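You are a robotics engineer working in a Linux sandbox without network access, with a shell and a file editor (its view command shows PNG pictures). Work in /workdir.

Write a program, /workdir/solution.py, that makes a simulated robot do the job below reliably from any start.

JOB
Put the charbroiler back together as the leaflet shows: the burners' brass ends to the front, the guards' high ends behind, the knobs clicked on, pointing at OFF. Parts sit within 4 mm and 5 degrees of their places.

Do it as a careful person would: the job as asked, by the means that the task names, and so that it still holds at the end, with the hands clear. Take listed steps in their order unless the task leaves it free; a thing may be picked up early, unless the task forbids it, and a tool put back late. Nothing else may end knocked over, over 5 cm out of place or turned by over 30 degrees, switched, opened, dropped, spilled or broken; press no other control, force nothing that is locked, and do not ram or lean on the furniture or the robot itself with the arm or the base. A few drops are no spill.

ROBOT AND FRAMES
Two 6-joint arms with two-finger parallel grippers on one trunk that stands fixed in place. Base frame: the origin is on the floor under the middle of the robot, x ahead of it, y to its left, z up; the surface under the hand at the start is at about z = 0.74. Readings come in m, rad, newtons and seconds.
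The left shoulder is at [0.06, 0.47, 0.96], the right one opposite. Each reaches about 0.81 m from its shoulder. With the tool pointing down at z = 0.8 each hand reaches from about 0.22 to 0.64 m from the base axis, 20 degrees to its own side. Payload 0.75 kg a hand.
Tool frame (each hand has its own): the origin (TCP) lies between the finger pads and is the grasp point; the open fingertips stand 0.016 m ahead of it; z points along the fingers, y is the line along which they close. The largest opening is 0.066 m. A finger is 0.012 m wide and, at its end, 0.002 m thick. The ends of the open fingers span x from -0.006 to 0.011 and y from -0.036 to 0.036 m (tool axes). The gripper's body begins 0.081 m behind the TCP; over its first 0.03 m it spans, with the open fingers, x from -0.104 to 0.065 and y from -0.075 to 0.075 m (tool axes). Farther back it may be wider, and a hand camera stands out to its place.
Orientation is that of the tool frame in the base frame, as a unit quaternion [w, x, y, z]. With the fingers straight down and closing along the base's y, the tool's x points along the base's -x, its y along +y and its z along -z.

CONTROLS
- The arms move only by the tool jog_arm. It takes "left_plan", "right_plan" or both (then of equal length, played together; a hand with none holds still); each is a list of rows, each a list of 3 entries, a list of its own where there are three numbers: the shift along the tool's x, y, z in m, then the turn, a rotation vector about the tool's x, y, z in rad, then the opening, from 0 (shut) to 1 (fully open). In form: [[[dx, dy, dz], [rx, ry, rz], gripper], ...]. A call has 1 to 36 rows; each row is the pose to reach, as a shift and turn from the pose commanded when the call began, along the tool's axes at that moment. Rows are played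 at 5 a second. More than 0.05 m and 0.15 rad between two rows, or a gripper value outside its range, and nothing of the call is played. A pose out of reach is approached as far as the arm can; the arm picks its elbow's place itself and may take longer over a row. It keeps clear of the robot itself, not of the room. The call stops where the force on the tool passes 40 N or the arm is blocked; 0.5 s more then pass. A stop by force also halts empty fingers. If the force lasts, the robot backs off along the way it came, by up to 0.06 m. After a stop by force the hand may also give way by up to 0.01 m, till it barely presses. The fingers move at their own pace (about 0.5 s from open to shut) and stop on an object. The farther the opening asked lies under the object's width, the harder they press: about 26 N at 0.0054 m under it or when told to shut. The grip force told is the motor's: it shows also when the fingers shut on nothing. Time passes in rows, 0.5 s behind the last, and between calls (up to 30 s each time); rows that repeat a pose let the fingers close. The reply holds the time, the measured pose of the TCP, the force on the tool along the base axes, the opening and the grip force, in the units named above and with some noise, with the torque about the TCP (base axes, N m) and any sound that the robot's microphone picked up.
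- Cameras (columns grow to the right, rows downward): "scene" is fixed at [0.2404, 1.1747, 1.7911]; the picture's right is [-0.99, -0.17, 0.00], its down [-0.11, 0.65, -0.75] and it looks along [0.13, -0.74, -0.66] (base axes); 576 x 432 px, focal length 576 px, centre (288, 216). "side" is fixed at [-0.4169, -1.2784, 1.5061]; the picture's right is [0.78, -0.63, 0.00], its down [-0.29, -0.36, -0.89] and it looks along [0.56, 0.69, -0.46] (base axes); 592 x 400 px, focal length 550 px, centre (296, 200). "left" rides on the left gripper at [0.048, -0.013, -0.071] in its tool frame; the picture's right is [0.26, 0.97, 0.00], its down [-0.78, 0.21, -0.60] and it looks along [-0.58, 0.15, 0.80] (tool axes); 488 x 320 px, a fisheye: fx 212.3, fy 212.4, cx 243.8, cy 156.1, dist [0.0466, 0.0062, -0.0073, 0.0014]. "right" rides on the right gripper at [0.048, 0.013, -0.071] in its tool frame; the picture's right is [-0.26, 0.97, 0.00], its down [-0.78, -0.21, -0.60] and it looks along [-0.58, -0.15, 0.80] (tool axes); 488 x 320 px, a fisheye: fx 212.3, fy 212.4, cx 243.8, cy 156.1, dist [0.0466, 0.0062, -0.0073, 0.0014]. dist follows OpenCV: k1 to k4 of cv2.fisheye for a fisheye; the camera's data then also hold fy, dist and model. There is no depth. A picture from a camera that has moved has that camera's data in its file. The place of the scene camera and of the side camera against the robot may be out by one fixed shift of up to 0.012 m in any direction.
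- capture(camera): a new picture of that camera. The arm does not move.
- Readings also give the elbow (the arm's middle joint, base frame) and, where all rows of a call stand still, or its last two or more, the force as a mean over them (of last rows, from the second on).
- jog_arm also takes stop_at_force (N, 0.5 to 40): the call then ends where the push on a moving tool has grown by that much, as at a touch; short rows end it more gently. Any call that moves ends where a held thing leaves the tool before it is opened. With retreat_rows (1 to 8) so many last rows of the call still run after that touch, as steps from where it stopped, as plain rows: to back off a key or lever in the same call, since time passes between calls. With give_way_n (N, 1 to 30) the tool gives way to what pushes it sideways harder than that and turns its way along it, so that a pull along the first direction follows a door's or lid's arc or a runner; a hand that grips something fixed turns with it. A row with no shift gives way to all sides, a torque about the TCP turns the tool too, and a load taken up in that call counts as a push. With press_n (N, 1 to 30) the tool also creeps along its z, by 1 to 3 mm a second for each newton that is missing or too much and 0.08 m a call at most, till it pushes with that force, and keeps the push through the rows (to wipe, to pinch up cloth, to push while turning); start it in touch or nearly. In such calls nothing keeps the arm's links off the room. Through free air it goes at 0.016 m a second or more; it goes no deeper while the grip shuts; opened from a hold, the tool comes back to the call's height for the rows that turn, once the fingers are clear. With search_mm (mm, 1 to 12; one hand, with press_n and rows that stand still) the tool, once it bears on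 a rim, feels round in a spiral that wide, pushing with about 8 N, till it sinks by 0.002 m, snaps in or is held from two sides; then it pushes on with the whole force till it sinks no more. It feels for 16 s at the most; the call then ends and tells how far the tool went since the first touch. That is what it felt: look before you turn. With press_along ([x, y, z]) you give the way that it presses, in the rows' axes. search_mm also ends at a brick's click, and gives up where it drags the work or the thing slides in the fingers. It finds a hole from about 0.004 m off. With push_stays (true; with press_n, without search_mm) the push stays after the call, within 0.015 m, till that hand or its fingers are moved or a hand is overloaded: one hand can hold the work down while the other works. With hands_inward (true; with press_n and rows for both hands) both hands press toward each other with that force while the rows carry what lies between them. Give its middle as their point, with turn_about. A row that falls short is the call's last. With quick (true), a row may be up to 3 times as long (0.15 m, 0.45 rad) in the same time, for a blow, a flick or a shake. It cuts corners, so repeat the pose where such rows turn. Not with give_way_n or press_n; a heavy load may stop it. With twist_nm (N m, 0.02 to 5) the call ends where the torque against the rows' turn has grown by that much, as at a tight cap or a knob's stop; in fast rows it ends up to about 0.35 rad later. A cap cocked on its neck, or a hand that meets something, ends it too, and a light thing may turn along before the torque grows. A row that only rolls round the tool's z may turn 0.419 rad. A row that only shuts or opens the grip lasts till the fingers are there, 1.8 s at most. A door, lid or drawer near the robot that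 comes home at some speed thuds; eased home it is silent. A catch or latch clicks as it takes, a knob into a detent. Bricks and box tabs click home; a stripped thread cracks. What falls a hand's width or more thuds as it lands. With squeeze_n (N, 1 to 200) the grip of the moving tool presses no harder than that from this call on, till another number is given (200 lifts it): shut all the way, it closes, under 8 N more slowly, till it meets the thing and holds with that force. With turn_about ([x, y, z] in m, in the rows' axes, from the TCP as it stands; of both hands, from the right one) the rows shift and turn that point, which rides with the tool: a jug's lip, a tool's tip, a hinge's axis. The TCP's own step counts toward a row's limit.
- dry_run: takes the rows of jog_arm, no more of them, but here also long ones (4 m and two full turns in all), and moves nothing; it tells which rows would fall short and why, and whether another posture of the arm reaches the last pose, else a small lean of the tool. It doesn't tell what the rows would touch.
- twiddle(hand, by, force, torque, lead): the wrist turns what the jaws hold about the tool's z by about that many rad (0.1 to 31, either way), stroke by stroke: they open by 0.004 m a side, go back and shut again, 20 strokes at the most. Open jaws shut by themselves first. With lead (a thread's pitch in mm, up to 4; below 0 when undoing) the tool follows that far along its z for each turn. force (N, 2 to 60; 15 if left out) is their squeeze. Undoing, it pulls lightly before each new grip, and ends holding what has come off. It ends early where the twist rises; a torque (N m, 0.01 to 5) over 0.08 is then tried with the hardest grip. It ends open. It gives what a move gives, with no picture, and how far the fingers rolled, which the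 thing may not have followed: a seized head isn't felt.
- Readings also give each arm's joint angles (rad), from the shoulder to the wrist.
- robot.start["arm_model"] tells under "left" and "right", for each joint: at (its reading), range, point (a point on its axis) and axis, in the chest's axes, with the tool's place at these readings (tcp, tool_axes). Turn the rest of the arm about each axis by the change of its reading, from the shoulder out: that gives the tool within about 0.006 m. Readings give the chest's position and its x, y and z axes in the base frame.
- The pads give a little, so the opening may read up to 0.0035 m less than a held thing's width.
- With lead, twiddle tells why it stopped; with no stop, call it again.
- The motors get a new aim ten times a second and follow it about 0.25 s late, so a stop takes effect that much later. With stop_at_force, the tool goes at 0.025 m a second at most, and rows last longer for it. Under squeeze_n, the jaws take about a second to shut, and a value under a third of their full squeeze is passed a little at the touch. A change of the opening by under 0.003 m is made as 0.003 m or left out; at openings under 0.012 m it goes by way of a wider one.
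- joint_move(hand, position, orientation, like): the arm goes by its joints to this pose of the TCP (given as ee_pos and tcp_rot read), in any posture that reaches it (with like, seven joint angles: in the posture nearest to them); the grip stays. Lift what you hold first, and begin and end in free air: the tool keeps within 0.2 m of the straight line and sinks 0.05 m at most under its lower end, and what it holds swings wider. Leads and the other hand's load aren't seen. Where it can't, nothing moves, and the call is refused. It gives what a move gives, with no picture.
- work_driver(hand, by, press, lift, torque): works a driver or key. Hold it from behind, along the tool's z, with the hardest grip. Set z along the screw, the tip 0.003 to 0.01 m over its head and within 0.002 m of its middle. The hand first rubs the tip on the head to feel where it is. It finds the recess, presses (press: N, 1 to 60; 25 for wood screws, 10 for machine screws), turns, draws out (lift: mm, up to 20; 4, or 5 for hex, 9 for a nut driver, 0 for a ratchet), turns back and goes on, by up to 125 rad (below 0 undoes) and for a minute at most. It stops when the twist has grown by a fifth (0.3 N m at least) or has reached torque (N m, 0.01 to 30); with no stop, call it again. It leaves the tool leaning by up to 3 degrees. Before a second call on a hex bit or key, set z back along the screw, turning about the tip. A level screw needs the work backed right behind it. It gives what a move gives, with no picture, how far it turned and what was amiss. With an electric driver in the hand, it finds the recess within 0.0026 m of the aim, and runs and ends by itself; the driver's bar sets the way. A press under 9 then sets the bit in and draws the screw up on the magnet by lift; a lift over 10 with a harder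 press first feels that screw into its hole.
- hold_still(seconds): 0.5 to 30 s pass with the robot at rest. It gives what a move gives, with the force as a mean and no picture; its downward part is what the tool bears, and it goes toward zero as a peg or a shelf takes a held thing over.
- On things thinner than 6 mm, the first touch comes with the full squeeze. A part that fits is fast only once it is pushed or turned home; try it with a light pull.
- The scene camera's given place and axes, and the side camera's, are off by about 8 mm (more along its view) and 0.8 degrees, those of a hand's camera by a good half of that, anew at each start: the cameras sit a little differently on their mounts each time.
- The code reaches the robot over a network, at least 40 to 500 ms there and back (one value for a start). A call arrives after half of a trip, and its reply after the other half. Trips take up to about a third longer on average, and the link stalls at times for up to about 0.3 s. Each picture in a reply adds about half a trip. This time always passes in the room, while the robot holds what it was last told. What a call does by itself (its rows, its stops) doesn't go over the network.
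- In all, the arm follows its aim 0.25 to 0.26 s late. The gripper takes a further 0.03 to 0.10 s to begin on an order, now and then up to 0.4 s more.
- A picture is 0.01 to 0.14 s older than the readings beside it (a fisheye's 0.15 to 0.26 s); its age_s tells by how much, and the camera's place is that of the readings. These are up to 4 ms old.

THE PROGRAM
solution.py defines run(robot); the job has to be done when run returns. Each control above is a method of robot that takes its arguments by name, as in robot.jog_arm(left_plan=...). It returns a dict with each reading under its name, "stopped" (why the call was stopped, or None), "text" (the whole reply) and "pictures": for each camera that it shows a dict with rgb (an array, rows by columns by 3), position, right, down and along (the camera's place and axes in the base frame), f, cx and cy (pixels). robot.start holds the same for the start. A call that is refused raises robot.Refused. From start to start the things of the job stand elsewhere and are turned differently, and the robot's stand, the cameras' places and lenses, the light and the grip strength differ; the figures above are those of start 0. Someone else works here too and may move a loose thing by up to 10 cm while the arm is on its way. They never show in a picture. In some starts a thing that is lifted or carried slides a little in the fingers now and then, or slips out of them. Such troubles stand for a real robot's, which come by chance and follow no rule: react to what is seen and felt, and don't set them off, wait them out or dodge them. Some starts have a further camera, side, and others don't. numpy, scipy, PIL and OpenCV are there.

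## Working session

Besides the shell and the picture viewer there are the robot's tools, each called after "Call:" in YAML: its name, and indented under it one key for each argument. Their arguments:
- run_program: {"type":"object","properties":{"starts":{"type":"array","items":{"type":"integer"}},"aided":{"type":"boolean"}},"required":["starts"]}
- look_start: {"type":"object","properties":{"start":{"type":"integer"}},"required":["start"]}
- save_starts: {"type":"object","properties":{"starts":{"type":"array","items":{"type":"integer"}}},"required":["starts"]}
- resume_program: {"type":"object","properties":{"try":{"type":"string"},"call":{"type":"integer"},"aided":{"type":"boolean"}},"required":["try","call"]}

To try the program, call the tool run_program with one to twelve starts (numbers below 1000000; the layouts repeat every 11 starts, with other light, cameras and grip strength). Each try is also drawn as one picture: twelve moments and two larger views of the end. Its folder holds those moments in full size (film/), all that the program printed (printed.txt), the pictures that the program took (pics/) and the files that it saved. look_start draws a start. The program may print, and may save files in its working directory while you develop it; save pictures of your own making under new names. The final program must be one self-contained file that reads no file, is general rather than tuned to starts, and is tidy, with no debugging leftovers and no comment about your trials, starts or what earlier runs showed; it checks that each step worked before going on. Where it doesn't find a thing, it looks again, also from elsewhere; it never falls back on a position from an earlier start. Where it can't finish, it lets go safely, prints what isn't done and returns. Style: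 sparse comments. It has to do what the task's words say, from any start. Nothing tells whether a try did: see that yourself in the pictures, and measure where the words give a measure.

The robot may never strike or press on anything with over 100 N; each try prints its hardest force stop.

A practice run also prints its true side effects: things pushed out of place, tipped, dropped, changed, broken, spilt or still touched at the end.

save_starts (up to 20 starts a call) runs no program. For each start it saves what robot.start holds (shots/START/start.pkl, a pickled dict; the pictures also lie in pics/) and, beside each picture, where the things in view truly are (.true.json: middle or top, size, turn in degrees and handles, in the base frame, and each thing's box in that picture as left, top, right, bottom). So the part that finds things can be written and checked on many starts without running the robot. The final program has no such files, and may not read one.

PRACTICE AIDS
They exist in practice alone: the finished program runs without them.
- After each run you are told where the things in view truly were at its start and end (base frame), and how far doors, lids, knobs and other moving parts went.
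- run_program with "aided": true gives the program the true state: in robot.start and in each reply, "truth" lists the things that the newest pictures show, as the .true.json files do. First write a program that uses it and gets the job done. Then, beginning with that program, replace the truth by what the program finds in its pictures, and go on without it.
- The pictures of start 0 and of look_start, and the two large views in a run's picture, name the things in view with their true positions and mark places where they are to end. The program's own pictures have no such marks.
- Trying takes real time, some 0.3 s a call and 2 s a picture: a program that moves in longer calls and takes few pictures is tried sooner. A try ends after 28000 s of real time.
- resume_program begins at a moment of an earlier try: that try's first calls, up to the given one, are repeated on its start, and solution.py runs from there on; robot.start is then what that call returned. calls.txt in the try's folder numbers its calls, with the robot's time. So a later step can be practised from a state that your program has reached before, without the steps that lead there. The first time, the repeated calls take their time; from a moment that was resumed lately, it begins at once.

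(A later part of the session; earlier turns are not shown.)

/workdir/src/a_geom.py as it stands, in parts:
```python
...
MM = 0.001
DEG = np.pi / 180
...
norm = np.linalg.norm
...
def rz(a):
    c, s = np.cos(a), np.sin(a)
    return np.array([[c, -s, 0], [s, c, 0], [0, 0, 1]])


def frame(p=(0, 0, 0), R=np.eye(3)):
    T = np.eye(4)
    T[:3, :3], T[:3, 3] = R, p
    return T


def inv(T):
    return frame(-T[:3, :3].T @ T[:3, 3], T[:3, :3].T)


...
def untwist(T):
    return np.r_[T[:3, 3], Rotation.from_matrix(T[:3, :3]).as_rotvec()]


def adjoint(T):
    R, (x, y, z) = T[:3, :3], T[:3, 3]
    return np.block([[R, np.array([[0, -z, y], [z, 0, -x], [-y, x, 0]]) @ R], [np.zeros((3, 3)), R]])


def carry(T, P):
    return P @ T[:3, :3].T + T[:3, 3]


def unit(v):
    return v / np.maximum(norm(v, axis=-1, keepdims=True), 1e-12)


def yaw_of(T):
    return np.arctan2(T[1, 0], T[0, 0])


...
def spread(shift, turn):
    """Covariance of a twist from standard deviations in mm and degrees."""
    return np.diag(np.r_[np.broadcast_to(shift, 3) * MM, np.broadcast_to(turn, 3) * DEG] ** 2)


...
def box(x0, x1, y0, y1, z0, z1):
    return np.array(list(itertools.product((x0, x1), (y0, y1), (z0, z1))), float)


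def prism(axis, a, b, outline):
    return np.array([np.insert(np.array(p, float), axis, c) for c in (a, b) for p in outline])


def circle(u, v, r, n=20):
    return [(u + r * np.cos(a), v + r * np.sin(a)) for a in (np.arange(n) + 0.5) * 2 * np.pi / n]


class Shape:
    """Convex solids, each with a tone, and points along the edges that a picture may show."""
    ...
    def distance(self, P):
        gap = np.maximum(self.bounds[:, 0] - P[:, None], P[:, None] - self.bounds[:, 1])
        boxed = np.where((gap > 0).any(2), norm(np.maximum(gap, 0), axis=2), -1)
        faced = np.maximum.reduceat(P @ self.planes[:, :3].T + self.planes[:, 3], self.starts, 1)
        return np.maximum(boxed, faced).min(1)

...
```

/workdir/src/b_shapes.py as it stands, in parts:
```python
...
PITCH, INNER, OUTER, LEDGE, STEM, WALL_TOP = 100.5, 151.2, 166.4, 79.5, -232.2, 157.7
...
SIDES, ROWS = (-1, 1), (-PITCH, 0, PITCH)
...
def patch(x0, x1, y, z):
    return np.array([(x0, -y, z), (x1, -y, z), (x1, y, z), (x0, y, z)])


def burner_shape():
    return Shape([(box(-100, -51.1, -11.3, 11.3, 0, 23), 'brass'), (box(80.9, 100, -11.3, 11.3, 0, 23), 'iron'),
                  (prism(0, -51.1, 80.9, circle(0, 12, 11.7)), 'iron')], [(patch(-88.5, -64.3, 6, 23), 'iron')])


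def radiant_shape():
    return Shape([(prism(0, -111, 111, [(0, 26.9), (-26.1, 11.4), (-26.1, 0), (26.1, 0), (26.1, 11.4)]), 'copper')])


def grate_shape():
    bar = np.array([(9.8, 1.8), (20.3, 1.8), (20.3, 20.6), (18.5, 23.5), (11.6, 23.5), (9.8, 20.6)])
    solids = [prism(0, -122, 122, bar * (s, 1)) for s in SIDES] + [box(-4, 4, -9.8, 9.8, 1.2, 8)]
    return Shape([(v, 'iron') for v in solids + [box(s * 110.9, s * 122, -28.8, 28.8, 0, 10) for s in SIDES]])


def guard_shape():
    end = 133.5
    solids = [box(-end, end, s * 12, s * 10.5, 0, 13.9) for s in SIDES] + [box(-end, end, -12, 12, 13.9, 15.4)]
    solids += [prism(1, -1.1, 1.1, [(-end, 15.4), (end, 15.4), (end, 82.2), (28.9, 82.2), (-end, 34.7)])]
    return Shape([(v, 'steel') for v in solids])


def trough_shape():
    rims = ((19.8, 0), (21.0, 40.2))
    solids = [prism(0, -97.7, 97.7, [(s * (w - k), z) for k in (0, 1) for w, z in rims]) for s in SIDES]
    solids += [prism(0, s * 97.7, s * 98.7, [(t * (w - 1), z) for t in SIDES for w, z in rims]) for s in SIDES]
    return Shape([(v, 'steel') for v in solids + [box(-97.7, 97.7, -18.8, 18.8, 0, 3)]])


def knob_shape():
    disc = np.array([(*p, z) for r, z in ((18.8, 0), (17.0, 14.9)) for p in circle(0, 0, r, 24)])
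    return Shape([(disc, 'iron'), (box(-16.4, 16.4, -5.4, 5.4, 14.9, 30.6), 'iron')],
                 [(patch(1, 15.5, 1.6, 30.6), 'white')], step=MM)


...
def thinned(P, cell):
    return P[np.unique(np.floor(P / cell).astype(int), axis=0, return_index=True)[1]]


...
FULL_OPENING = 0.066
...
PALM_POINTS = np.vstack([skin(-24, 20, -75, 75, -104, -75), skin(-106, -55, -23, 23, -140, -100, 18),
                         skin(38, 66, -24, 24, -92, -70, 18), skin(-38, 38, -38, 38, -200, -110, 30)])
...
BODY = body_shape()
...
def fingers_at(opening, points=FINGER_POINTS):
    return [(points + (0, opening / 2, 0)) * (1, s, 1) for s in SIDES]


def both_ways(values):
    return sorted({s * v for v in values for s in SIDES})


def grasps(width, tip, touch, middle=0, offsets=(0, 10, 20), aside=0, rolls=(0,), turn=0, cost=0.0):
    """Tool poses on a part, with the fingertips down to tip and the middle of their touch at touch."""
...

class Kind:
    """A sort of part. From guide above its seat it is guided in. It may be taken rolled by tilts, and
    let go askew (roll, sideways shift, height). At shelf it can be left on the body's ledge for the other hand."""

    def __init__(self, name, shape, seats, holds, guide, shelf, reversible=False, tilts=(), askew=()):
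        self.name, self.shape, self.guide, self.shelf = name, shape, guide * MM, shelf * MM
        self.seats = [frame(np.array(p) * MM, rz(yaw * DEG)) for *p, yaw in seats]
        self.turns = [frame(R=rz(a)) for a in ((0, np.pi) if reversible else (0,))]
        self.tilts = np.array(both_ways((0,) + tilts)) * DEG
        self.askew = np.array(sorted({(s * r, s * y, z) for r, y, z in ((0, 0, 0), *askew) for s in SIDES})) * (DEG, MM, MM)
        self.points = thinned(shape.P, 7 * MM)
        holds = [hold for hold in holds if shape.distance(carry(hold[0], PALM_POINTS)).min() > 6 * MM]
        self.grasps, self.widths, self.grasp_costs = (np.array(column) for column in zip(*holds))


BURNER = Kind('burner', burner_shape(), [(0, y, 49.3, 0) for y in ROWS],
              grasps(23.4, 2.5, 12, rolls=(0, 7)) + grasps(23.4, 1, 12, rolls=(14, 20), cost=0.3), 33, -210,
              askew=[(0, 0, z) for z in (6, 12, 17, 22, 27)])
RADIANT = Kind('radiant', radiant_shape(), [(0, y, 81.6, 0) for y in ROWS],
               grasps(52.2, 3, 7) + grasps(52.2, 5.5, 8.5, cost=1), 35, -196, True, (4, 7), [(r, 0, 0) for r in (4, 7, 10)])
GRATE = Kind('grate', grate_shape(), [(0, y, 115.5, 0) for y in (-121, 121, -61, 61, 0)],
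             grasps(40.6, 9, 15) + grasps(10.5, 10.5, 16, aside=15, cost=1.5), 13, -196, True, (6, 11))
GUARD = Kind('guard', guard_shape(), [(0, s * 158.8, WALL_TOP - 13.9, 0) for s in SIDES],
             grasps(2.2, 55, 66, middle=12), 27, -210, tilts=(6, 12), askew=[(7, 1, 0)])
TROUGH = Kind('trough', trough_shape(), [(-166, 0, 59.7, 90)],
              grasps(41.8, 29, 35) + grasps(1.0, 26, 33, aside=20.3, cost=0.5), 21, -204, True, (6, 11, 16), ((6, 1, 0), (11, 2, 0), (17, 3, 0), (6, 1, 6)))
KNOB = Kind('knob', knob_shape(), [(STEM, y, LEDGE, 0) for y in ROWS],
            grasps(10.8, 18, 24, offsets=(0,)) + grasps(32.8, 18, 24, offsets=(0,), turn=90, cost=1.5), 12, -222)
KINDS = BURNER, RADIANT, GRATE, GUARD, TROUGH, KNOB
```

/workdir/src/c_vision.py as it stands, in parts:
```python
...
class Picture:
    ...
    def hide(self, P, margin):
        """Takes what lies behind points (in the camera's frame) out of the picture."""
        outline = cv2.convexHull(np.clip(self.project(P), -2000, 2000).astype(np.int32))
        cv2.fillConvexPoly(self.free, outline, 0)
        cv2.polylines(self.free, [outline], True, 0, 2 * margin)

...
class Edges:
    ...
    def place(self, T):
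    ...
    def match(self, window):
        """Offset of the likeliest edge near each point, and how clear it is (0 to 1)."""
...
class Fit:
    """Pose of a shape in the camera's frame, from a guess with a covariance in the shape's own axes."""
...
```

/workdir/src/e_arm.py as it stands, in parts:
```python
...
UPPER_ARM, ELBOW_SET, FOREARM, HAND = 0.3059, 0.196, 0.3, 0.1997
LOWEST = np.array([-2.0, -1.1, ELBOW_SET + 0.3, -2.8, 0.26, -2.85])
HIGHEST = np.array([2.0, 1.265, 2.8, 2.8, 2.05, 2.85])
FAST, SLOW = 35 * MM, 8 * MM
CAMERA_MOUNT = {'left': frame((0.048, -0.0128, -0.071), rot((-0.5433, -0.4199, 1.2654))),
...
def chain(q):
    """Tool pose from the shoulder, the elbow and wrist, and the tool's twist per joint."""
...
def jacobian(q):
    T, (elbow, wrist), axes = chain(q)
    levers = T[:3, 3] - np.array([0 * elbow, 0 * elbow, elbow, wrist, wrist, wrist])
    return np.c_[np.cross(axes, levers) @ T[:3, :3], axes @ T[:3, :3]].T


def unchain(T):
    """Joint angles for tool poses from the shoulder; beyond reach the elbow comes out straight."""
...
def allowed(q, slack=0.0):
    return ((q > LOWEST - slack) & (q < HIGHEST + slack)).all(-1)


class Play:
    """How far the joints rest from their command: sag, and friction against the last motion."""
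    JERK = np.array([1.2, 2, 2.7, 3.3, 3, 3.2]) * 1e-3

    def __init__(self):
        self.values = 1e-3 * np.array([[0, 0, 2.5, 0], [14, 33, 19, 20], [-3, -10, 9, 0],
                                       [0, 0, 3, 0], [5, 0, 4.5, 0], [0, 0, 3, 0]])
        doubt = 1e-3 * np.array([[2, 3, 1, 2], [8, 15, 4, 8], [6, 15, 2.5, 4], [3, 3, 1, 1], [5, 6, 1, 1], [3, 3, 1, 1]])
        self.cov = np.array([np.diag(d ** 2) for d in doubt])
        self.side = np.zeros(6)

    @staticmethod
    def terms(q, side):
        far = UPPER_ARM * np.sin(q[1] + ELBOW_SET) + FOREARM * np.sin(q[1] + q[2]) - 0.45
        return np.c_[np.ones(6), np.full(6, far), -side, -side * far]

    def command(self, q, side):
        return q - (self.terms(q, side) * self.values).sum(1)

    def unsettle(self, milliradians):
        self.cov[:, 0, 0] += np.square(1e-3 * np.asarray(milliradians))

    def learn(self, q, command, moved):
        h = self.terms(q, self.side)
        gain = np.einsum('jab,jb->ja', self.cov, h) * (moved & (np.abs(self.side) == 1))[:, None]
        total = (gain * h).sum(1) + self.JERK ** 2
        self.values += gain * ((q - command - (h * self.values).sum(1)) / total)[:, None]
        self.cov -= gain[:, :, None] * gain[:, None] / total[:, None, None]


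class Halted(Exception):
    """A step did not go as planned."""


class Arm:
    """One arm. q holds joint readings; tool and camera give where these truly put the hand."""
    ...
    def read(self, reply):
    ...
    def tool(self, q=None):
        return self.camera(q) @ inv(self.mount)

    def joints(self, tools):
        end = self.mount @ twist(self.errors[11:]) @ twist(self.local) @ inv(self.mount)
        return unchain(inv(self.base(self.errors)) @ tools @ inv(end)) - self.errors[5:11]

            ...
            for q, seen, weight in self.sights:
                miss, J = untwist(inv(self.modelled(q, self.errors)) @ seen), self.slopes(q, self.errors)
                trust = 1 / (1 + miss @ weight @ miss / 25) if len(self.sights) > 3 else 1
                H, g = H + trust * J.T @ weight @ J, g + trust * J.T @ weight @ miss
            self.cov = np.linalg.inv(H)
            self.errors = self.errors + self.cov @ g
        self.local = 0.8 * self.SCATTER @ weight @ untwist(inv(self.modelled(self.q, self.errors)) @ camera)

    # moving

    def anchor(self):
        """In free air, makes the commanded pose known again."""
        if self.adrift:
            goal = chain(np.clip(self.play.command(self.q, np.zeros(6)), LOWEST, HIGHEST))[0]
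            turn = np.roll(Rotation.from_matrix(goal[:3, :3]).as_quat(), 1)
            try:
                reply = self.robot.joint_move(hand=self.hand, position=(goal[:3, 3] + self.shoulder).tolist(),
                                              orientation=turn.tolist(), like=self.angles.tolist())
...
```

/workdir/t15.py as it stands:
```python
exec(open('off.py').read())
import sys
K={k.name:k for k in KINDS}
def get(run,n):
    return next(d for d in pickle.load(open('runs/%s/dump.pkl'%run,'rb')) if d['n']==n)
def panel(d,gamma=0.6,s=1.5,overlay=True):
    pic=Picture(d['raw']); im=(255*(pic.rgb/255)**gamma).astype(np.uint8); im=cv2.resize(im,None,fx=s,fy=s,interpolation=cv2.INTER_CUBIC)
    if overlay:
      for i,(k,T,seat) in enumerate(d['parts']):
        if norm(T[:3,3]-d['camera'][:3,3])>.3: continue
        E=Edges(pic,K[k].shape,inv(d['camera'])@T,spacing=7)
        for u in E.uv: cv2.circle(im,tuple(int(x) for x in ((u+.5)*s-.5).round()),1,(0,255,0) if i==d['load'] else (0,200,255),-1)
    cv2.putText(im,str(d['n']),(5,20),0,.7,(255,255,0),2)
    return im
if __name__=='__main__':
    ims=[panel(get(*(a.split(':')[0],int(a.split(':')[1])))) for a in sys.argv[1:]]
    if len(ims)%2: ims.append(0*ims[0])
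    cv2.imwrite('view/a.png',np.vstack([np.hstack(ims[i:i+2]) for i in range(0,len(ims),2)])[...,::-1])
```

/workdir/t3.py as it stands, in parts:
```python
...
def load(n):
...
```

View /workdir/view/a.png

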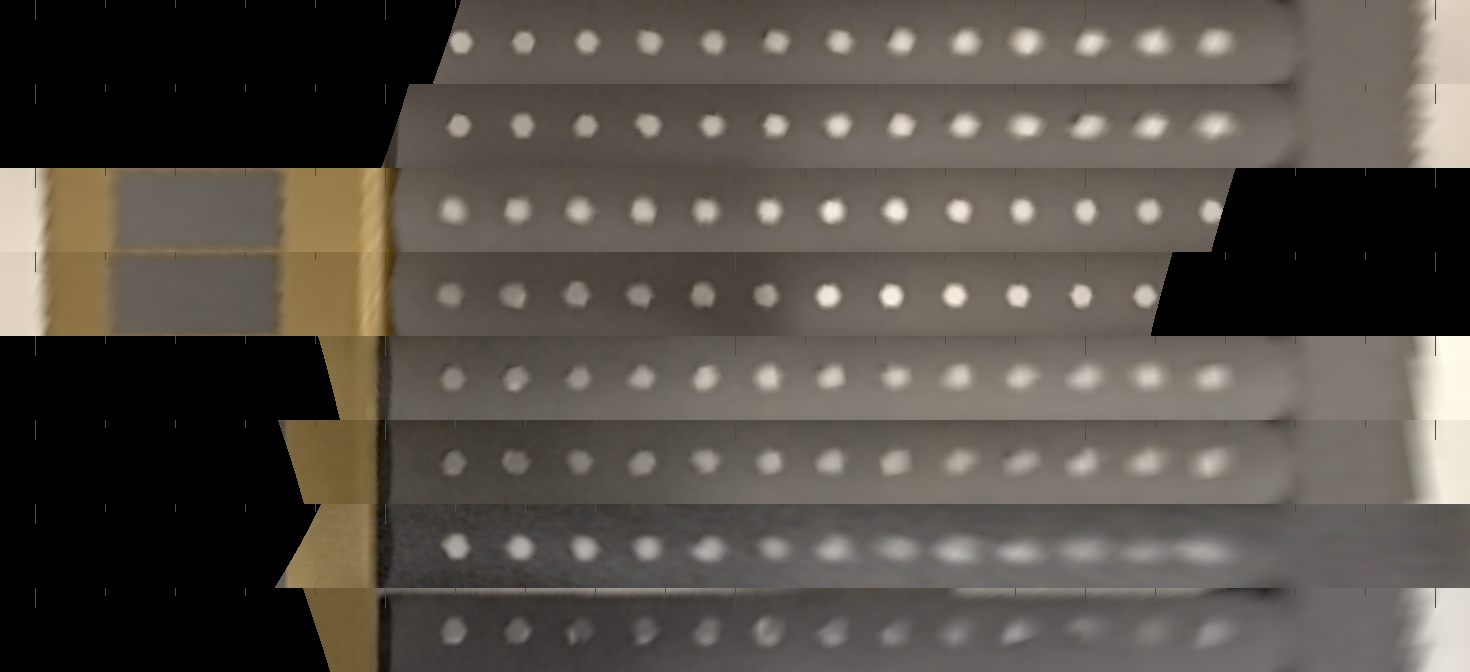

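```bash
cd /workdir
python3 - <<'EOF'
s=open('src/b_shapes.py').read()
old=s[s.index("def burner_shape"):s.index("def radiant_shape")]
new='''def burner_shape():
    solids = [(box(-100, -50.8, -11.3, 11.3, 0, 23), 'brass'), (box(80.5, 100, -11.3, 11.3, 0, 23), 'iron'),
              (prism(0, -50.8, 80.5, circle(0, 12, 11.7)), 'iron')]
    ports = [(patch(x - 1.5, x + 1.5, 1.5, 24), 'white') for x in range(-40, 69, 9)]
    return Shape(solids, [(patch(-88.7, -64.3, 6, 23), 'iron')] + ports)


'''
open('src/b_shapes.py','w').write(s.replace(old,new))
EOF
cat > t17.py <<'EOF'
exec(open('t15.py').read().split("if __name__")[0])
np.set_printoptions(precision=1)
res={}
for run in ('014_start16','014_start14'):
  for d in pickle.load(open('runs/%s/dump.pkl'%run,'rb')):
    if d['n']>165: continue
    pic=Picture(d['raw']); tool=d['camera']@inv(d['mount'])
    for P in fingers_at(d['opening']): pic.hide(carry(inv(d['mount']),P),3)
    T=min((T for k,T,s in d['parts'] if k=='burner'),key=lambda T:norm(T[:3,3]-tool[:3,3]))
    f=Fit(pic,BURNER.shape,inv(d['camera'])@T,spread((3,2,4),(5,5,1.5)),[(BODY,inv(d['camera'])@d['body'])])
    mine=d['camera']@f.pose; mid=carry(d['W']@mine,np.array([0,0,.012]))
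    t=min((t for t in d['truth'] if t['name']=='tube burner'),key=lambda t:norm(t['centre']-mid),default=None)
    dd=untwist(inv(T)@mine)
    if d['load'] is not None and d['n']%4==3 or d['n'] in (79,163,110,106): print(run[-2:],d['n'],d['load'] is not None,'n%d s%.2f'%(f.count,f.support),dd[:3]/MM,dd[3:]/DEG,'sd',np.sqrt(np.diag(f.cov))/[MM,MM,MM,DEG,DEG,DEG],(t['centre']-mid)@mine[:3,:3]/MM if t else '','ht %.0f'%(np.ptp(t['foot_top_z'])/MM) if t else '')
    E=f.edges; E.place(f.pose); off,clear=E.match(1.0); mm=off/norm(E.J[:,:3],axis=1)/MM
    for i,o,c,J in zip(E.index,mm,clear,E.J):
        if c>.6 and norm(J[:3])>1200: res.setdefault(BURNER.shape.edge[i],[]).append((o,*BURNER.shape.P[i]/MM,*unit(J[:3])))
for e,v in res.items():
    v=np.array(v)
    if len(v)>60 and abs(np.median(v[:,0]))>.12: print(e,len(v),'%.2f'%np.median(v[:,0]),v[:,1:4].mean(0),v[:,4:].mean(0))
EOF
python3 t17.py
```

```text
16 59 True n181 s0.77 [ 0.7  0.1 -0.3] [ 0.7 -0.1 -0. ] sd [0.3 0.2 0.2 0.7 0.2 0.1] [-0.6  0.1 -0.7] ht 25
16 63 True n180 s0.65 [ 1.7  0.1 -0.2] [ 0.2  0.3 -0.1] sd [0.3 0.3 0.3 0.7 0.2 0.1] [-0.8  0.6  0.3] ht 25
16 67 True n182 s0.67 [ 1.8  0.1 -0.3] [ 0.4  0.2 -0.1] sd [0.3 0.3 0.3 0.7 0.2 0.1] [-0.6  1.   0.2] ht 26
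16 71 True n192 s0.67 [ 2.   0.7 -1.2] [ 3.5 -0.1  0.2] sd [0.2 0.3 0.3 0.7 0.2 0.1] [-0.2  0.5  0.3] ht 40
16 75 True n181 s0.64 [ 1.4  0.7 -0.9] [3.9 0.3 0.3] sd [0.3 0.3 0.3 0.7 0.2 0.1] [-0.   0.5 -0. ] ht 26
16 79 False n207 s0.69 [ 1.8 -1.2  0.4] [-0.2 -0.2  0.5] sd [0.5 0.3 0.7 0.9 0.4 0.1] [-0.3  0.3  0.3] ht 24
16 106 True n200 s0.52 [ 1.2  0.3 -0.2] [-0.3  0.3 -0.1] sd [0.3 0.3 0.3 0.7 0.2 0.2] [-0.4 -0.4  0.3] ht 24
16 110 False n189 s0.61 [0.9 1.4 0.2] [ 0.6 -0.3  0. ] sd [0.5 0.3 0.7 0.7 0.4 0.2] [ 0.6 -0.6  0.5] ht 24
16 123 True n224 s0.73 [-1.1 -0.1  0.1] [-0.6 -0.5  0. ] sd [0.1 0.2 0.3 0.7 0.2 0.1] [-0.2 -0.9  0. ] ht 30
16 127 True n226 s0.69 [-0.9 -0.1  0.1] [-0.3 -0.5  0. ] sd [0.1 0.2 0.3 0.7 0.2 0.1] [-0.4 -1.   0.3] ht 25
16 131 True n230 s0.66 [-1.7 -0.2 -0.2] [-0.5  0.4  0.1] sd [0.2 0.3 0.3 0.7 0.3 0.1] [ 0.2  0.  -0.2] ht 26
16 147 True n223 s0.65 [-0.2  0.  -0.2] [ 0.4  0.1 -0.1] sd [0.3 0.2 0.2 0.5 0.2 0.1] [-0.9 -1.2  0.2] ht 26
16 151 True n219 s0.55 [-0.5  0.2 -0.1] [ 0.5 -0.2  0.1] sd [0.3 0.2 0.2 0.4 0.2 0.1] [-0.1  0.1 -0.1] ht 27
16 155 True n220 s0.58 [-0.4  0.  -0.2] [ 0.  -0.1  0. ] sd [0.3 0.1 0.3 0.4 0.2 0.1] [0.5 0.4 0.6] ht 25
16 159 True n211 s0.42 [-0.5  0.8 -2.9] [ 4.6  2.2 -0.3] sd [0.4 0.2 0.2 0.6 0.2 0.1] [-5.4  0.7  2.5] ht 57
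16 163 False n199 s0.52 [-1.3  0.1 13.5] [ 0.3  7.9 -0. ] sd [0.7 0.3 0.7 0.9 0.4 0.1] [-2.3  0.6  3. ] ht 56
14 59 True n172 s0.52 [ 1.2 -0.6  0.6] [-2.5 -1.4 -0.6] sd [0.5 0.2 0.2 0.4 0.1 0.1] [-1.1  1.6 -0.8] ht 26
14 63 True n169 s0.38 [ 0.8 -0.5  0.8] [-1.5 -1.2 -0.5] sd [0.5 0.2 0.2 0.5 0.2 0.1] [-0.6 -1.  -0.2] ht 27
14 67 True n169 s0.42 [ 1.  -0.9  0.8] [-1.9 -1.5 -1. ] sd [0.4 0.2 0.2 0.5 0.2 0.1] [-0.4 -0.6 -0.2] ht 26
14 71 True n172 s0.45 [ 1.  -1.1  0.8] [-2.3 -1.6 -1.3] sd [0.4 0.2 0.2 0.5 0.2 0.1] [-0.4 -0.5  0.1] ht 36
14 75 True n171 s0.46 [ 1.1 -0.6  1. ] [-0.3 -1.8 -1.1] sd [0.4 0.2 0.2 0.5 0.2 0.1] [-0.7 -0.6 -0.1] ht 45
14 79 False n167 s0.34 [1.3 2.3 0.4] [ 6.7  0.4 -0.3] sd [1.3 0.4 1.4 1.1 0.6 0.2] [ 1.7 -2.4 16.8] ht 56
14 106 False n147 s0.48 [0.4 0.9 0.4] [-1.1 -0.4  0.1] sd [0.9 0.5 0.9 1.2 0.5 0.2] [-2.5 -0.9  0.3] ht 24
14 119 True n157 s0.70 [-1.2  0.9 -0.4] [ 3.3  0.1 -0.2] sd [0.3 0.2 0.3 0.7 0.2 0.1] [-0.3  2.2  0.6] ht 27
14 123 True n160 s0.66 [-1.9  0.6 -0.3] [ 2.3 -0.3 -0.1] sd [0.3 0.3 0.3 0.7 0.2 0.1] [-0.7  1.4  0.5] ht 26
14 139 True n176 s0.70 [-0.3 -0.7 -0.3] [-2.8 -0.3  0.1] sd [0.2 0.3 0.2 0.7 0.2 0.1] [-1.2  1.8  1. ] ht 27
14 143 True n177 s0.65 [-0.3 -0.7 -0.1] [-2.8 -0.1  0.1] sd [0.2 0.3 0.2 0.7 0.2 0.1] [-1.9  2.1  0.4] ht 25
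17 149 0.29 [ 80.5 -11.3  15.7] [-0. -1. -0.]
18 125 0.13 [ 88.  -11.3  23. ] [ 0.  -0.9  0.2]
21 142 0.34 [80.5 11.3 16.7] [-0.  1. -0.]
22 255 -0.12 [80.5  0.9 23. ] [0.3 0.  0.9]
23 124 0.37 [87.8 11.3 23. ] [0.  0.9 0.3]
112 64 -0.16 [14.  -1.5 24. ] [ 0.  -0.9 -0.1]
116 72 -0.24 [23.  -1.5 24. ] [-0.  -0.9 -0.1]
117 62 -0.17 [24.5  0.  24. ] [0.6 0.  0.6]
124 63 -0.20 [41.  -1.5 24. ] [ 0.  -0.9 -0.2]
20 202 0.30 [100.   -0.2  23. ] [0.3 0.  1. ]
35 67 -0.23 [-50.8   0.   23.6] [-0.6  0.   0.2]
55 573 0.16 [ 7.   8.3 20.3] [0.  0.7 0.7]
76 142 0.20 [-23.9 -10.4   6.7] [ 0.  -0.9 -0.4]
86 69 0.18 [-74.4   6.   23. ] [-0.   1.   0.1]
83 432 0.22 [  6.8 -10.4  17.3] [ 0.  -0.9  0.4]
29 193 0.14 [-11.3  10.4   6.7] [ 0.   0.9 -0.4]
73 317 0.15 [ 6.8 -8.3 20.3] [-0.  -0.8  0.6]
```

```bash
cd /workdir && python3 - <<'EOF'
s=open('src/e_arm.py').read()
old=s[s.index("class Play:"):s.index("class Halted")]
new='''class Play:
    """How far the joints rest from their command: sag, and friction against the last motion."""
    JERK = np.array([1.2, 2, 2.7, 3, 3, 3]) * 1e-3

    def __init__(self):
        self.values = 1e-3 * np.array([[0, 0, 0, 2.5, 0, 0], [17, 45, 7, 19, 20, 5], [3, 0, 7, 6.5, 0, 5],
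                                       [0, 0, 20, 3, 0, 0], [0, 0, 20, 4, 0, 0], [0, 0, 0, 3, 0, 0]])
        doubt = 1e-3 * np.array([[2, 3, 0, 1, 2, 0], [8, 20, 3, 4, 10, 3], [8, 15, 4, 2, 4, 3],
                                 [3, 3, 15, 1, 1, 0], [6, 6, 15, 1, 1, 0], [3, 3, 0, 1, 1, 0]])
        self.cov = np.array([np.diag(d ** 2) for d in doubt])
        self.side, self.weight = np.zeros(6), 0.0

    def terms(self, q, side):
        far = UPPER_ARM * np.sin(q[1] + ELBOW_SET) + FOREARM * np.sin(q[1] + q[2]) - 0.45
        load = -self.weight * chain(q)[0][2, :3] @ jacobian(q)[:3]
        return np.c_[np.ones(6), np.full(6, far), load, -side, -side * far, -side * np.abs(load)]

    def offset(self, q, side):
        return (self.terms(q, side) * self.values).sum(1)

    def unsettle(self, milliradians):
        """Lets the sag drift, and the friction a little."""
        self.cov[:, 0, 0] += np.square(1e-3 * np.asarray(milliradians))
        self.cov[:, 3, 3] += np.square(0.25e-3 * np.asarray(milliradians))

    def learn(self, q, command, sliding):
        h = self.terms(q, self.side)
        gain = np.einsum('jab,jb->ja', self.cov, h) * sliding[:, None]
        stretched = np.array([0, 1, 2, 0, 1, 0]) * 1.2e-3 / max(q[2] - ELBOW_SET, 0.2)
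        total = (gain * h).sum(1) + (0.8 * self.JERK) ** 2 + stretched ** 2
        self.values += gain * ((q - command - (h * self.values).sum(1)) / total)[:, None]
        self.cov -= gain[:, :, None] * gain[:, None] / total[:, None, None]


'''
s=s.replace(old,new)
s=s.replace("FAST, SLOW = 35 * MM, 8 * MM","FAST, SLOW = 32 * MM, 5 * MM")
old=s[s.index("    # moving\n"):]
new='''    def hold(self, part, held=None, width=None):
        self.part, self.held, self.width = part, held, width
        self.play.weight = part.kind.weight if part else 0.0
        self.play.unsettle([0, 3, 3, 1, 2, 0])

    # moving

    def rest_command(self):
        self.play.side = np.zeros(6)
        return chain(np.clip(self.q - self.play.offset(self.q, self.play.side), LOWEST, HIGHEST))[0]

    def anchor(self):
        """In free air, makes the commanded pose known again."""
        if self.adrift:
            goal = self.rest_command()
            turn = np.roll(Rotation.from_matrix(goal[:3, :3]).as_quat(), 1)
            try:
                reply = self.robot.joint_move(hand=self.hand, position=(goal[:3, 3] + self.shoulder).tolist(),
                                              orientation=turn.tolist(), like=self.angles.tolist())
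            except self.robot.Refused:
                return
            self.read(reply)
            self.command, self.adrift = goal, bool(reply['stopped'])
            self.play.unsettle([3, 8, 8, 3, 3, 3])

    def send(self, poses, **options):
        steps = [untwist(inv(self.command) @ T).tolist() for T in poses]
        reply = self.robot.jog_arm(**{self.hand + '_plan': [[s[:3], s[3:], self.grip] for s in steps]}, **options)
        self.command = poses[-1]
        self.read(reply)
        short = any(words in reply['text'] for words in ('out of reach', "robot's body", 'short by'))
        if reply['stopped'] or short or options:
            self.command, self.adrift = self.rest_command(), True
            self.play.unsettle([5, 15, 10, 5, 5, 5])
        if short or reply['stopped'] and not options:
            raise Halted(f"the {self.hand} arm was stopped: {reply['stopped'] or 'out of reach'}")
        return reply

    def set_fingers(self, opening):
        self.grip = float(np.clip(opening / FULL_OPENING, 0, 1))
        self.send([self.command] * 3)

    @staticmethod
    def stride(a, b):
        """Length of a move, with turns counted as the way of a point 0.31 m out."""
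        twists = np.array([jacobian(q) @ (b - a) for q in (a, (a + b) / 2, b)])
        return max(norm(twists[:, :3], axis=1).max(), 0.31 * norm(twists[:, 3:], axis=1).max(), 0.2 * np.abs(b - a).max())

    def move(self, path, pace=FAST, touching=False):
        """Takes the joints through the given angles. A joint that is to rest gets a command in the middle of its play."""
        play, rows, travel = self.play, [], 0.0
        last, q = unchain(self.command), self.q
        for goal in path:
            start, step, side = q, goal - q, np.sign(goal - q)
            eased = last + 0.8 * (play.offset(q, play.side) - play.offset(q, 0 * side))
            pace_here = pace if min(q[2], goal[2]) > ELBOW_SET + 0.6 else min(pace, FAST / 2)
            parts = int(np.ceil(self.stride(q, goal) / pace_here - 0.1)) or 1
            for share in np.arange(0 if pace < FAST and (side != play.side)[:3].any() else 1, parts + 1) / parts:
                q = start + step * share
                command = np.where(side == 0, eased, q - play.offset(q, side))
                command[2] = max(command[2], ELBOW_SET + 0.2)
                count = int(self.stride(last, command) / (40 * MM if pace == FAST else 8 * MM)) + 1
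                rows += [chain(last + (command - last) * k / count)[0] for k in range(1, count + 1)]
                last = command
            play.side, travel = side, travel + norm(step)
        play.unsettle(np.array([0.6, 1.5, 1.5, 0.8, 1.2, 0.7]) * (0.7 + 2.5 * min(travel, 1.5)))
        self.local = self.local * np.exp(-travel ** 2)
        rows.append(rows[-1])
        for first in range(0, len(rows), 36):
            self.send(rows[first:first + 36])
        if pace < FAST:
            done = (self.q - start) * side
            play.learn(self.q, last, done > np.maximum(0.7 * np.abs(step), 2e-3) if touching else (side != 0) & (done > -2e-3))

    def trimmed(self, goal, point, upright):
        """Joint angles toward a tool pose; a joint stays put where moving it would do more harm than good."""
        wanted = self.joints(goal)
        if not allowed(wanted, 0.08):
            raise Halted(f'the {self.hand} arm cannot reach')
        step = wanted - self.q
        A = np.array([1, 1, upright, 0.04, 0.04, 0.1])[:, None] * adjoint(inv(frame(point)) @ goal) @ jacobian(wanted)
        best, least = self.q, np.inf
        for moving in self.SUBSETS:
            B = A[:, moving]
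            change = np.zeros(6)
            change[moving] = step[moving] + np.linalg.solve(B.T @ B + 4e-4 * np.eye(moving.sum()), B.T @ A @ (step * ~moving))
            jerk = self.play.JERK * np.where(change * self.play.side > 0, 0.8, 1.0) * moving
            cost = norm(A @ (change - step)) ** 2 + norm(A * jerk) ** 2 + 4e-4 * norm(change - step) ** 2
            if cost < least:
                best, least = self.q + change, cost
        return best

    def creep(self, goal, point=None, upright=1.0, tolerance=np.inf, touching=False):
        """A short exact move that brings a point of the hand or its load to where the goal has it."""
        point = goal[:3, 3] if point is None else point
        for _ in range(4):
            q = self.trimmed(goal, point, upright)
            if (q == self.q).all():
                return
            self.move([q], SLOW, touching)
            miss = untwist(inv(frame(point)) @ self.tool() @ inv(goal) @ frame(point))
            if norm(miss * (1, 1, upright / 2, 0.02, 0.02, 0.1)) < tolerance:
                return
'''
s=s.replace(old,new)
open('src/e_arm.py','w').write(s)

s=open('src/b_shapes.py').read()
s=s.replace("(box(-100, -50.8, -11.3, 11.3, 0, 23), 'brass'), (box(80.5, 100, -11.3, 11.3, 0, 23), 'iron'),\n              (prism(0, -50.8, 80.5, circle(0, 12, 11.7)), 'iron')]","(box(-100, -50.8, -11.4, 11.4, 0, 23), 'brass'), (box(80.5, 100.2, -11.6, 11.6, 0, 23.1), 'iron'),\n              (prism(0, -50.8, 80.5, circle(0, 12, 11.9)), 'iron')]")
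s=s.replace("patch(x - 1.5, x + 1.5, 1.5, 24)","patch(x - 1.4, x + 1.4, 1.4, 24)")
old=s[s.index("class Kind:"):]
new='''class Kind:
    """A sort of part. At the heights of its gates above the seat it enters a guide. It may be taken rolled by
    tilts, and let go askew (roll, sideways shift, height). At shelf it can wait on the body's ledge."""

    def __init__(self, name, shape, weight, seats, gates, shelf, holds, reversible=False, tilts=(), askew=()):
        self.name, self.shape, self.weight, self.shelf = name, shape, weight, shelf * MM
        self.seats, self.gates = [frame(np.array(p) * MM, rz(yaw * DEG)) for *p, yaw in seats], np.array(gates) * MM
        self.turns = [frame(R=rz(a)) for a in ((0, np.pi) if reversible else (0,))]
        self.tilts = np.array(both_ways((0,) + tilts)) * DEG
        self.askew = np.array(sorted({(s * r, s * y, z) for r, y, z in ((0, 0, 0), *askew) for s in SIDES})) * (DEG, MM, MM)
        self.points = thinned(shape.P, 7 * MM)
        holds = [hold for hold in holds if shape.distance(carry(hold[0], PALM_POINTS)).min() > 6 * MM]
        self.grasps, self.widths, self.grasp_costs = (np.array(column) for column in zip(*holds))

    def ends(self, pose):
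        return carry(pose, np.array([self.shape.low, self.shape.high]) * (1, 0, 0))

    def misfit(self, pose, wanted):
        """How far the two ends lie from where they are wanted, in the level axes of that place."""
        return (self.ends(pose) - self.ends(wanted)) @ rz(yaw_of(wanted))


BURNER = Kind('burner', burner_shape(), 2.0, [(0, y, 49.3, 0) for y in ROWS], (32.3, 10.4), -210,
              grasps(23.6, 2.5, 12, rolls=(0, 7)) + grasps(23.6, 1, 12, rolls=(14, 20), cost=0.3),
              askew=[(0, 0, z) for z in (6, 12, 17, 22)])
RADIANT = Kind('radiant', radiant_shape(), 2.0, [(0, y, 81.6, 0) for y in ROWS], (33.9, 6.5), -196,
               grasps(52.2, 3, 7) + grasps(52.2, 5.5, 8.5, cost=1), True, (4, 7), [(r, 0, 0) for r in (4, 7, 10)])
GRATE = Kind('grate', grate_shape(), 3.0, [(0, y, 115.5, 0) for y in (-121, 121, -61, 61, 0)], (12.1,), -196,
             grasps(40.6, 9, 15) + grasps(10.5, 10.5, 16, aside=15, cost=1.5), True, (6, 11))
GUARD = Kind('guard', guard_shape(), 1.5, [(0, s * 158.8, WALL_TOP - 13.9, 0) for s in SIDES], (26, 13.9), -210,
             grasps(2.2, 55, 66, middle=12), tilts=(6, 12), askew=[(7, 1, 0)])
TROUGH = Kind('trough', trough_shape(), 1.5, [(-166, 0, 59.7, 90)], (19.8,), -204,
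              grasps(41.8, 29, 35) + grasps(1.0, 26, 33, aside=20.3, cost=0.5), True, (6, 11, 16),
              ((6, 1, 0), (11, 2, 0), (17, 3, 0), (6, 1, 6)))
KNOB = Kind('knob', knob_shape(), 0.3, [(STEM, y, LEDGE, 0) for y in ROWS], (10.8,), -222,
            grasps(10.8, 18, 24, offsets=(0,)) + grasps(32.8, 18, 24, offsets=(0,), turn=90, cost=1.5))
KINDS = BURNER, RADIANT, GRATE, GUARD, TROUGH, KNOB
'''
s=s.replace(old,new)
open('src/b_shapes.py','w').write(s)
EOF
cat src/d_search.py | head -120
```

```text
# ---------------------------------------------------------------- searching the table

class Overhead:
    """Pictures laid onto level planes, where edges at a plane's height agree from all views."""

    def __init__(self, views, x, y, cell=2 * MM):
        self.views, self.cell, self.levels = views, cell, {}
        self.x, self.y = np.arange(*x, cell), np.arange(*y, cell)
        self.grid = np.stack(np.meshgrid(self.x, self.y, [0.0], indexing='ij'), -1)[:, :, 0].astype(np.float32)
        self.open = np.ones(self.grid.shape[:2], np.uint8)

    def keep_to_table(self):
        _, _, dark, warm = self.level(TABLE)
        pale = cv2.morphologyEx((dark + warm < 0.3).astype(np.uint8), cv2.MORPH_OPEN, np.ones((5, 5), np.uint8))
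        outlines = cv2.findContours(pale, cv2.RETR_EXTERNAL, cv2.CHAIN_APPROX_SIMPLE)[0]
        top = cv2.fillConvexPoly(0 * self.open, cv2.convexHull(max(outlines, key=cv2.contourArea)), 1)
        self.open &= cv2.erode(top, np.ones((5, 5), np.uint8))

    def blank(self, P):
        cells = np.rint((P[:, 1::-1] - (self.y[0], self.x[0])) / self.cell).astype(np.int32)
        cv2.fillConvexPoly(self.open, cv2.convexHull(cells), 0)
        cv2.polylines(self.open, [cv2.convexHull(cells)], True, 0, 3)

    def level(self, z):
        """Edge direction (doubled angle, two layers), darkness and warmth of colour at a height."""
        key = int(round(z / (1.5 * self.cell)))
        if key not in self.levels:
            total, count = np.zeros((4,) + self.grid.shape[:2], np.float32), 1e-3
            for pic, camera in self.views:
                X = carry(inv(camera).astype(np.float32), self.grid + np.float32([0, 0, key * 1.5 * self.cell]))
                uv = pic.project(X)
                seen = cv2.erode(pic.shows(uv).astype(np.uint8), np.ones((3, 3), np.uint8)) * (X[..., 2] > 0)
                weight = (seen / (1 + (norm(X, axis=2) / pic.focal[0] / self.cell) ** 3)).astype(np.float32)
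                grey, dark, warm = np.moveaxis(pic.read(pic.tones(), uv), 2, 0)
                gx, gy = np.gradient(grey)
                layers = [gx * gx - gy * gy, 2 * gx * gy, gx * gx + gy * gy]
                a, b, power = (cv2.GaussianBlur(v, (0, 0), 0.7) for v in layers)
                scale = power + 0.012 ** 2 + 0.3 * cv2.GaussianBlur(power, (0, 0), 2)
                total += np.array([a / scale, b / scale, dark, warm]) * weight
                count = count + weight
            self.levels[key] = total / (count + 0.1)
        return self.levels[key]

    def scores(self, pattern, yaw, base):
        total = np.zeros(self.grid.shape[:2], np.float32)
        rows, columns = total.shape
        layers = {}
        for (x, y, z), angle, layer, weight in pattern:
            level = self.level(base + z)
            key = id(level), angle, layer
            if key not in layers:
                turn = np.float32(2 * (angle + yaw))
                layers[key] = self.open * (level[layer] if layer else level[0] * np.cos(turn) + level[1] * np.sin(turn))
            i, j = np.rint((rz(yaw) @ (x, y, 0))[:2] / self.cell).astype(int)
            if abs(i) < rows and abs(j) < columns:
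                total[max(-i, 0):rows - max(i, 0), max(-j, 0):columns - max(j, 0)] += (
                    weight * layers[key][max(i, 0):rows + min(i, 0), max(j, 0):columns + min(j, 0)])
        return total

    def find(self, shape, yaws, count, base=TABLE):
        """The likeliest level poses of a shape, best first."""
        pattern, found = top_pattern(shape), []
        for yaw in yaws:
            score = self.scores(pattern, yaw, base)
            peaks = np.flatnonzero(score == cv2.dilate(score, np.ones((9, 9), np.uint8)))
            for k in peaks[np.argsort(-score.flat[peaks])[:count]]:
                found.append((score.flat[k], flat(*self.grid.reshape(-1, 3)[k, :2], yaw, base)))
        ends, best = np.array([shape.low, shape.high]) * (1, 0, 0), []
        for score, T in sorted(found, key=lambda f: -f[0]):
            if all(norm(carry(T, ends) - carry(other, ends), axis=1).max() > 0.022 for _, other in best):
                best.append((score, T))
            if len(best) == count:
                break
        return best


def top_pattern(shape):
    """What marks a shape from above: (point, direction across the edge, layer, weight)."""
    rng = np.random.default_rng(0)
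    P = shape.P + shape.out * 0.4 * MM
    open_above = ~shape.crossed(P, np.array([0.01, 0.01, 5.0]))[0]
    level = (np.abs(shape.T[:, 2]) < 0.5) & open_above & (shape.kind != shape.ROUND)
    across = np.round(np.arctan2(shape.T[:, 0], -shape.T[:, 1]) % np.pi, 2)
    pattern = []
    for ends, share in ((False, 0.7), (True, 0.3)):
        i = np.flatnonzero(level & ((np.abs(shape.T[:, 1]) > 0.7) == ends))
        i = rng.permutation(i)[:int(110 * share)]
        pattern += [(shape.P[k], across[k], 0, share / len(i)) for k in i]
    middle = min(shape.high[2] / 2, 0.012)
    spots = rng.uniform(shape.low - 0.014, shape.high + 0.014, (4000, 3))
    spots[:, 2] = middle
    inside = np.maximum.reduceat(spots @ shape.planes[:, :3].T + shape.planes[:, 3], shape.starts, 1) < -2 * MM
    beside = spots[np.abs(shape.distance(spots) - 0.011) < 0.003][:24]
    for layer, tones in ((2, ('iron',)), (3, ('brass', 'copper'))):
        within = spots[inside[:, np.isin(shape.tones, tones)].any(1)][:24]
        if len(within):
            pattern += [(p, 0, layer, 0.6 / len(within)) for p in within]
            pattern += [(p, 0, layer, -0.5 / len(beside)) for p in beside]
    return pattern
```

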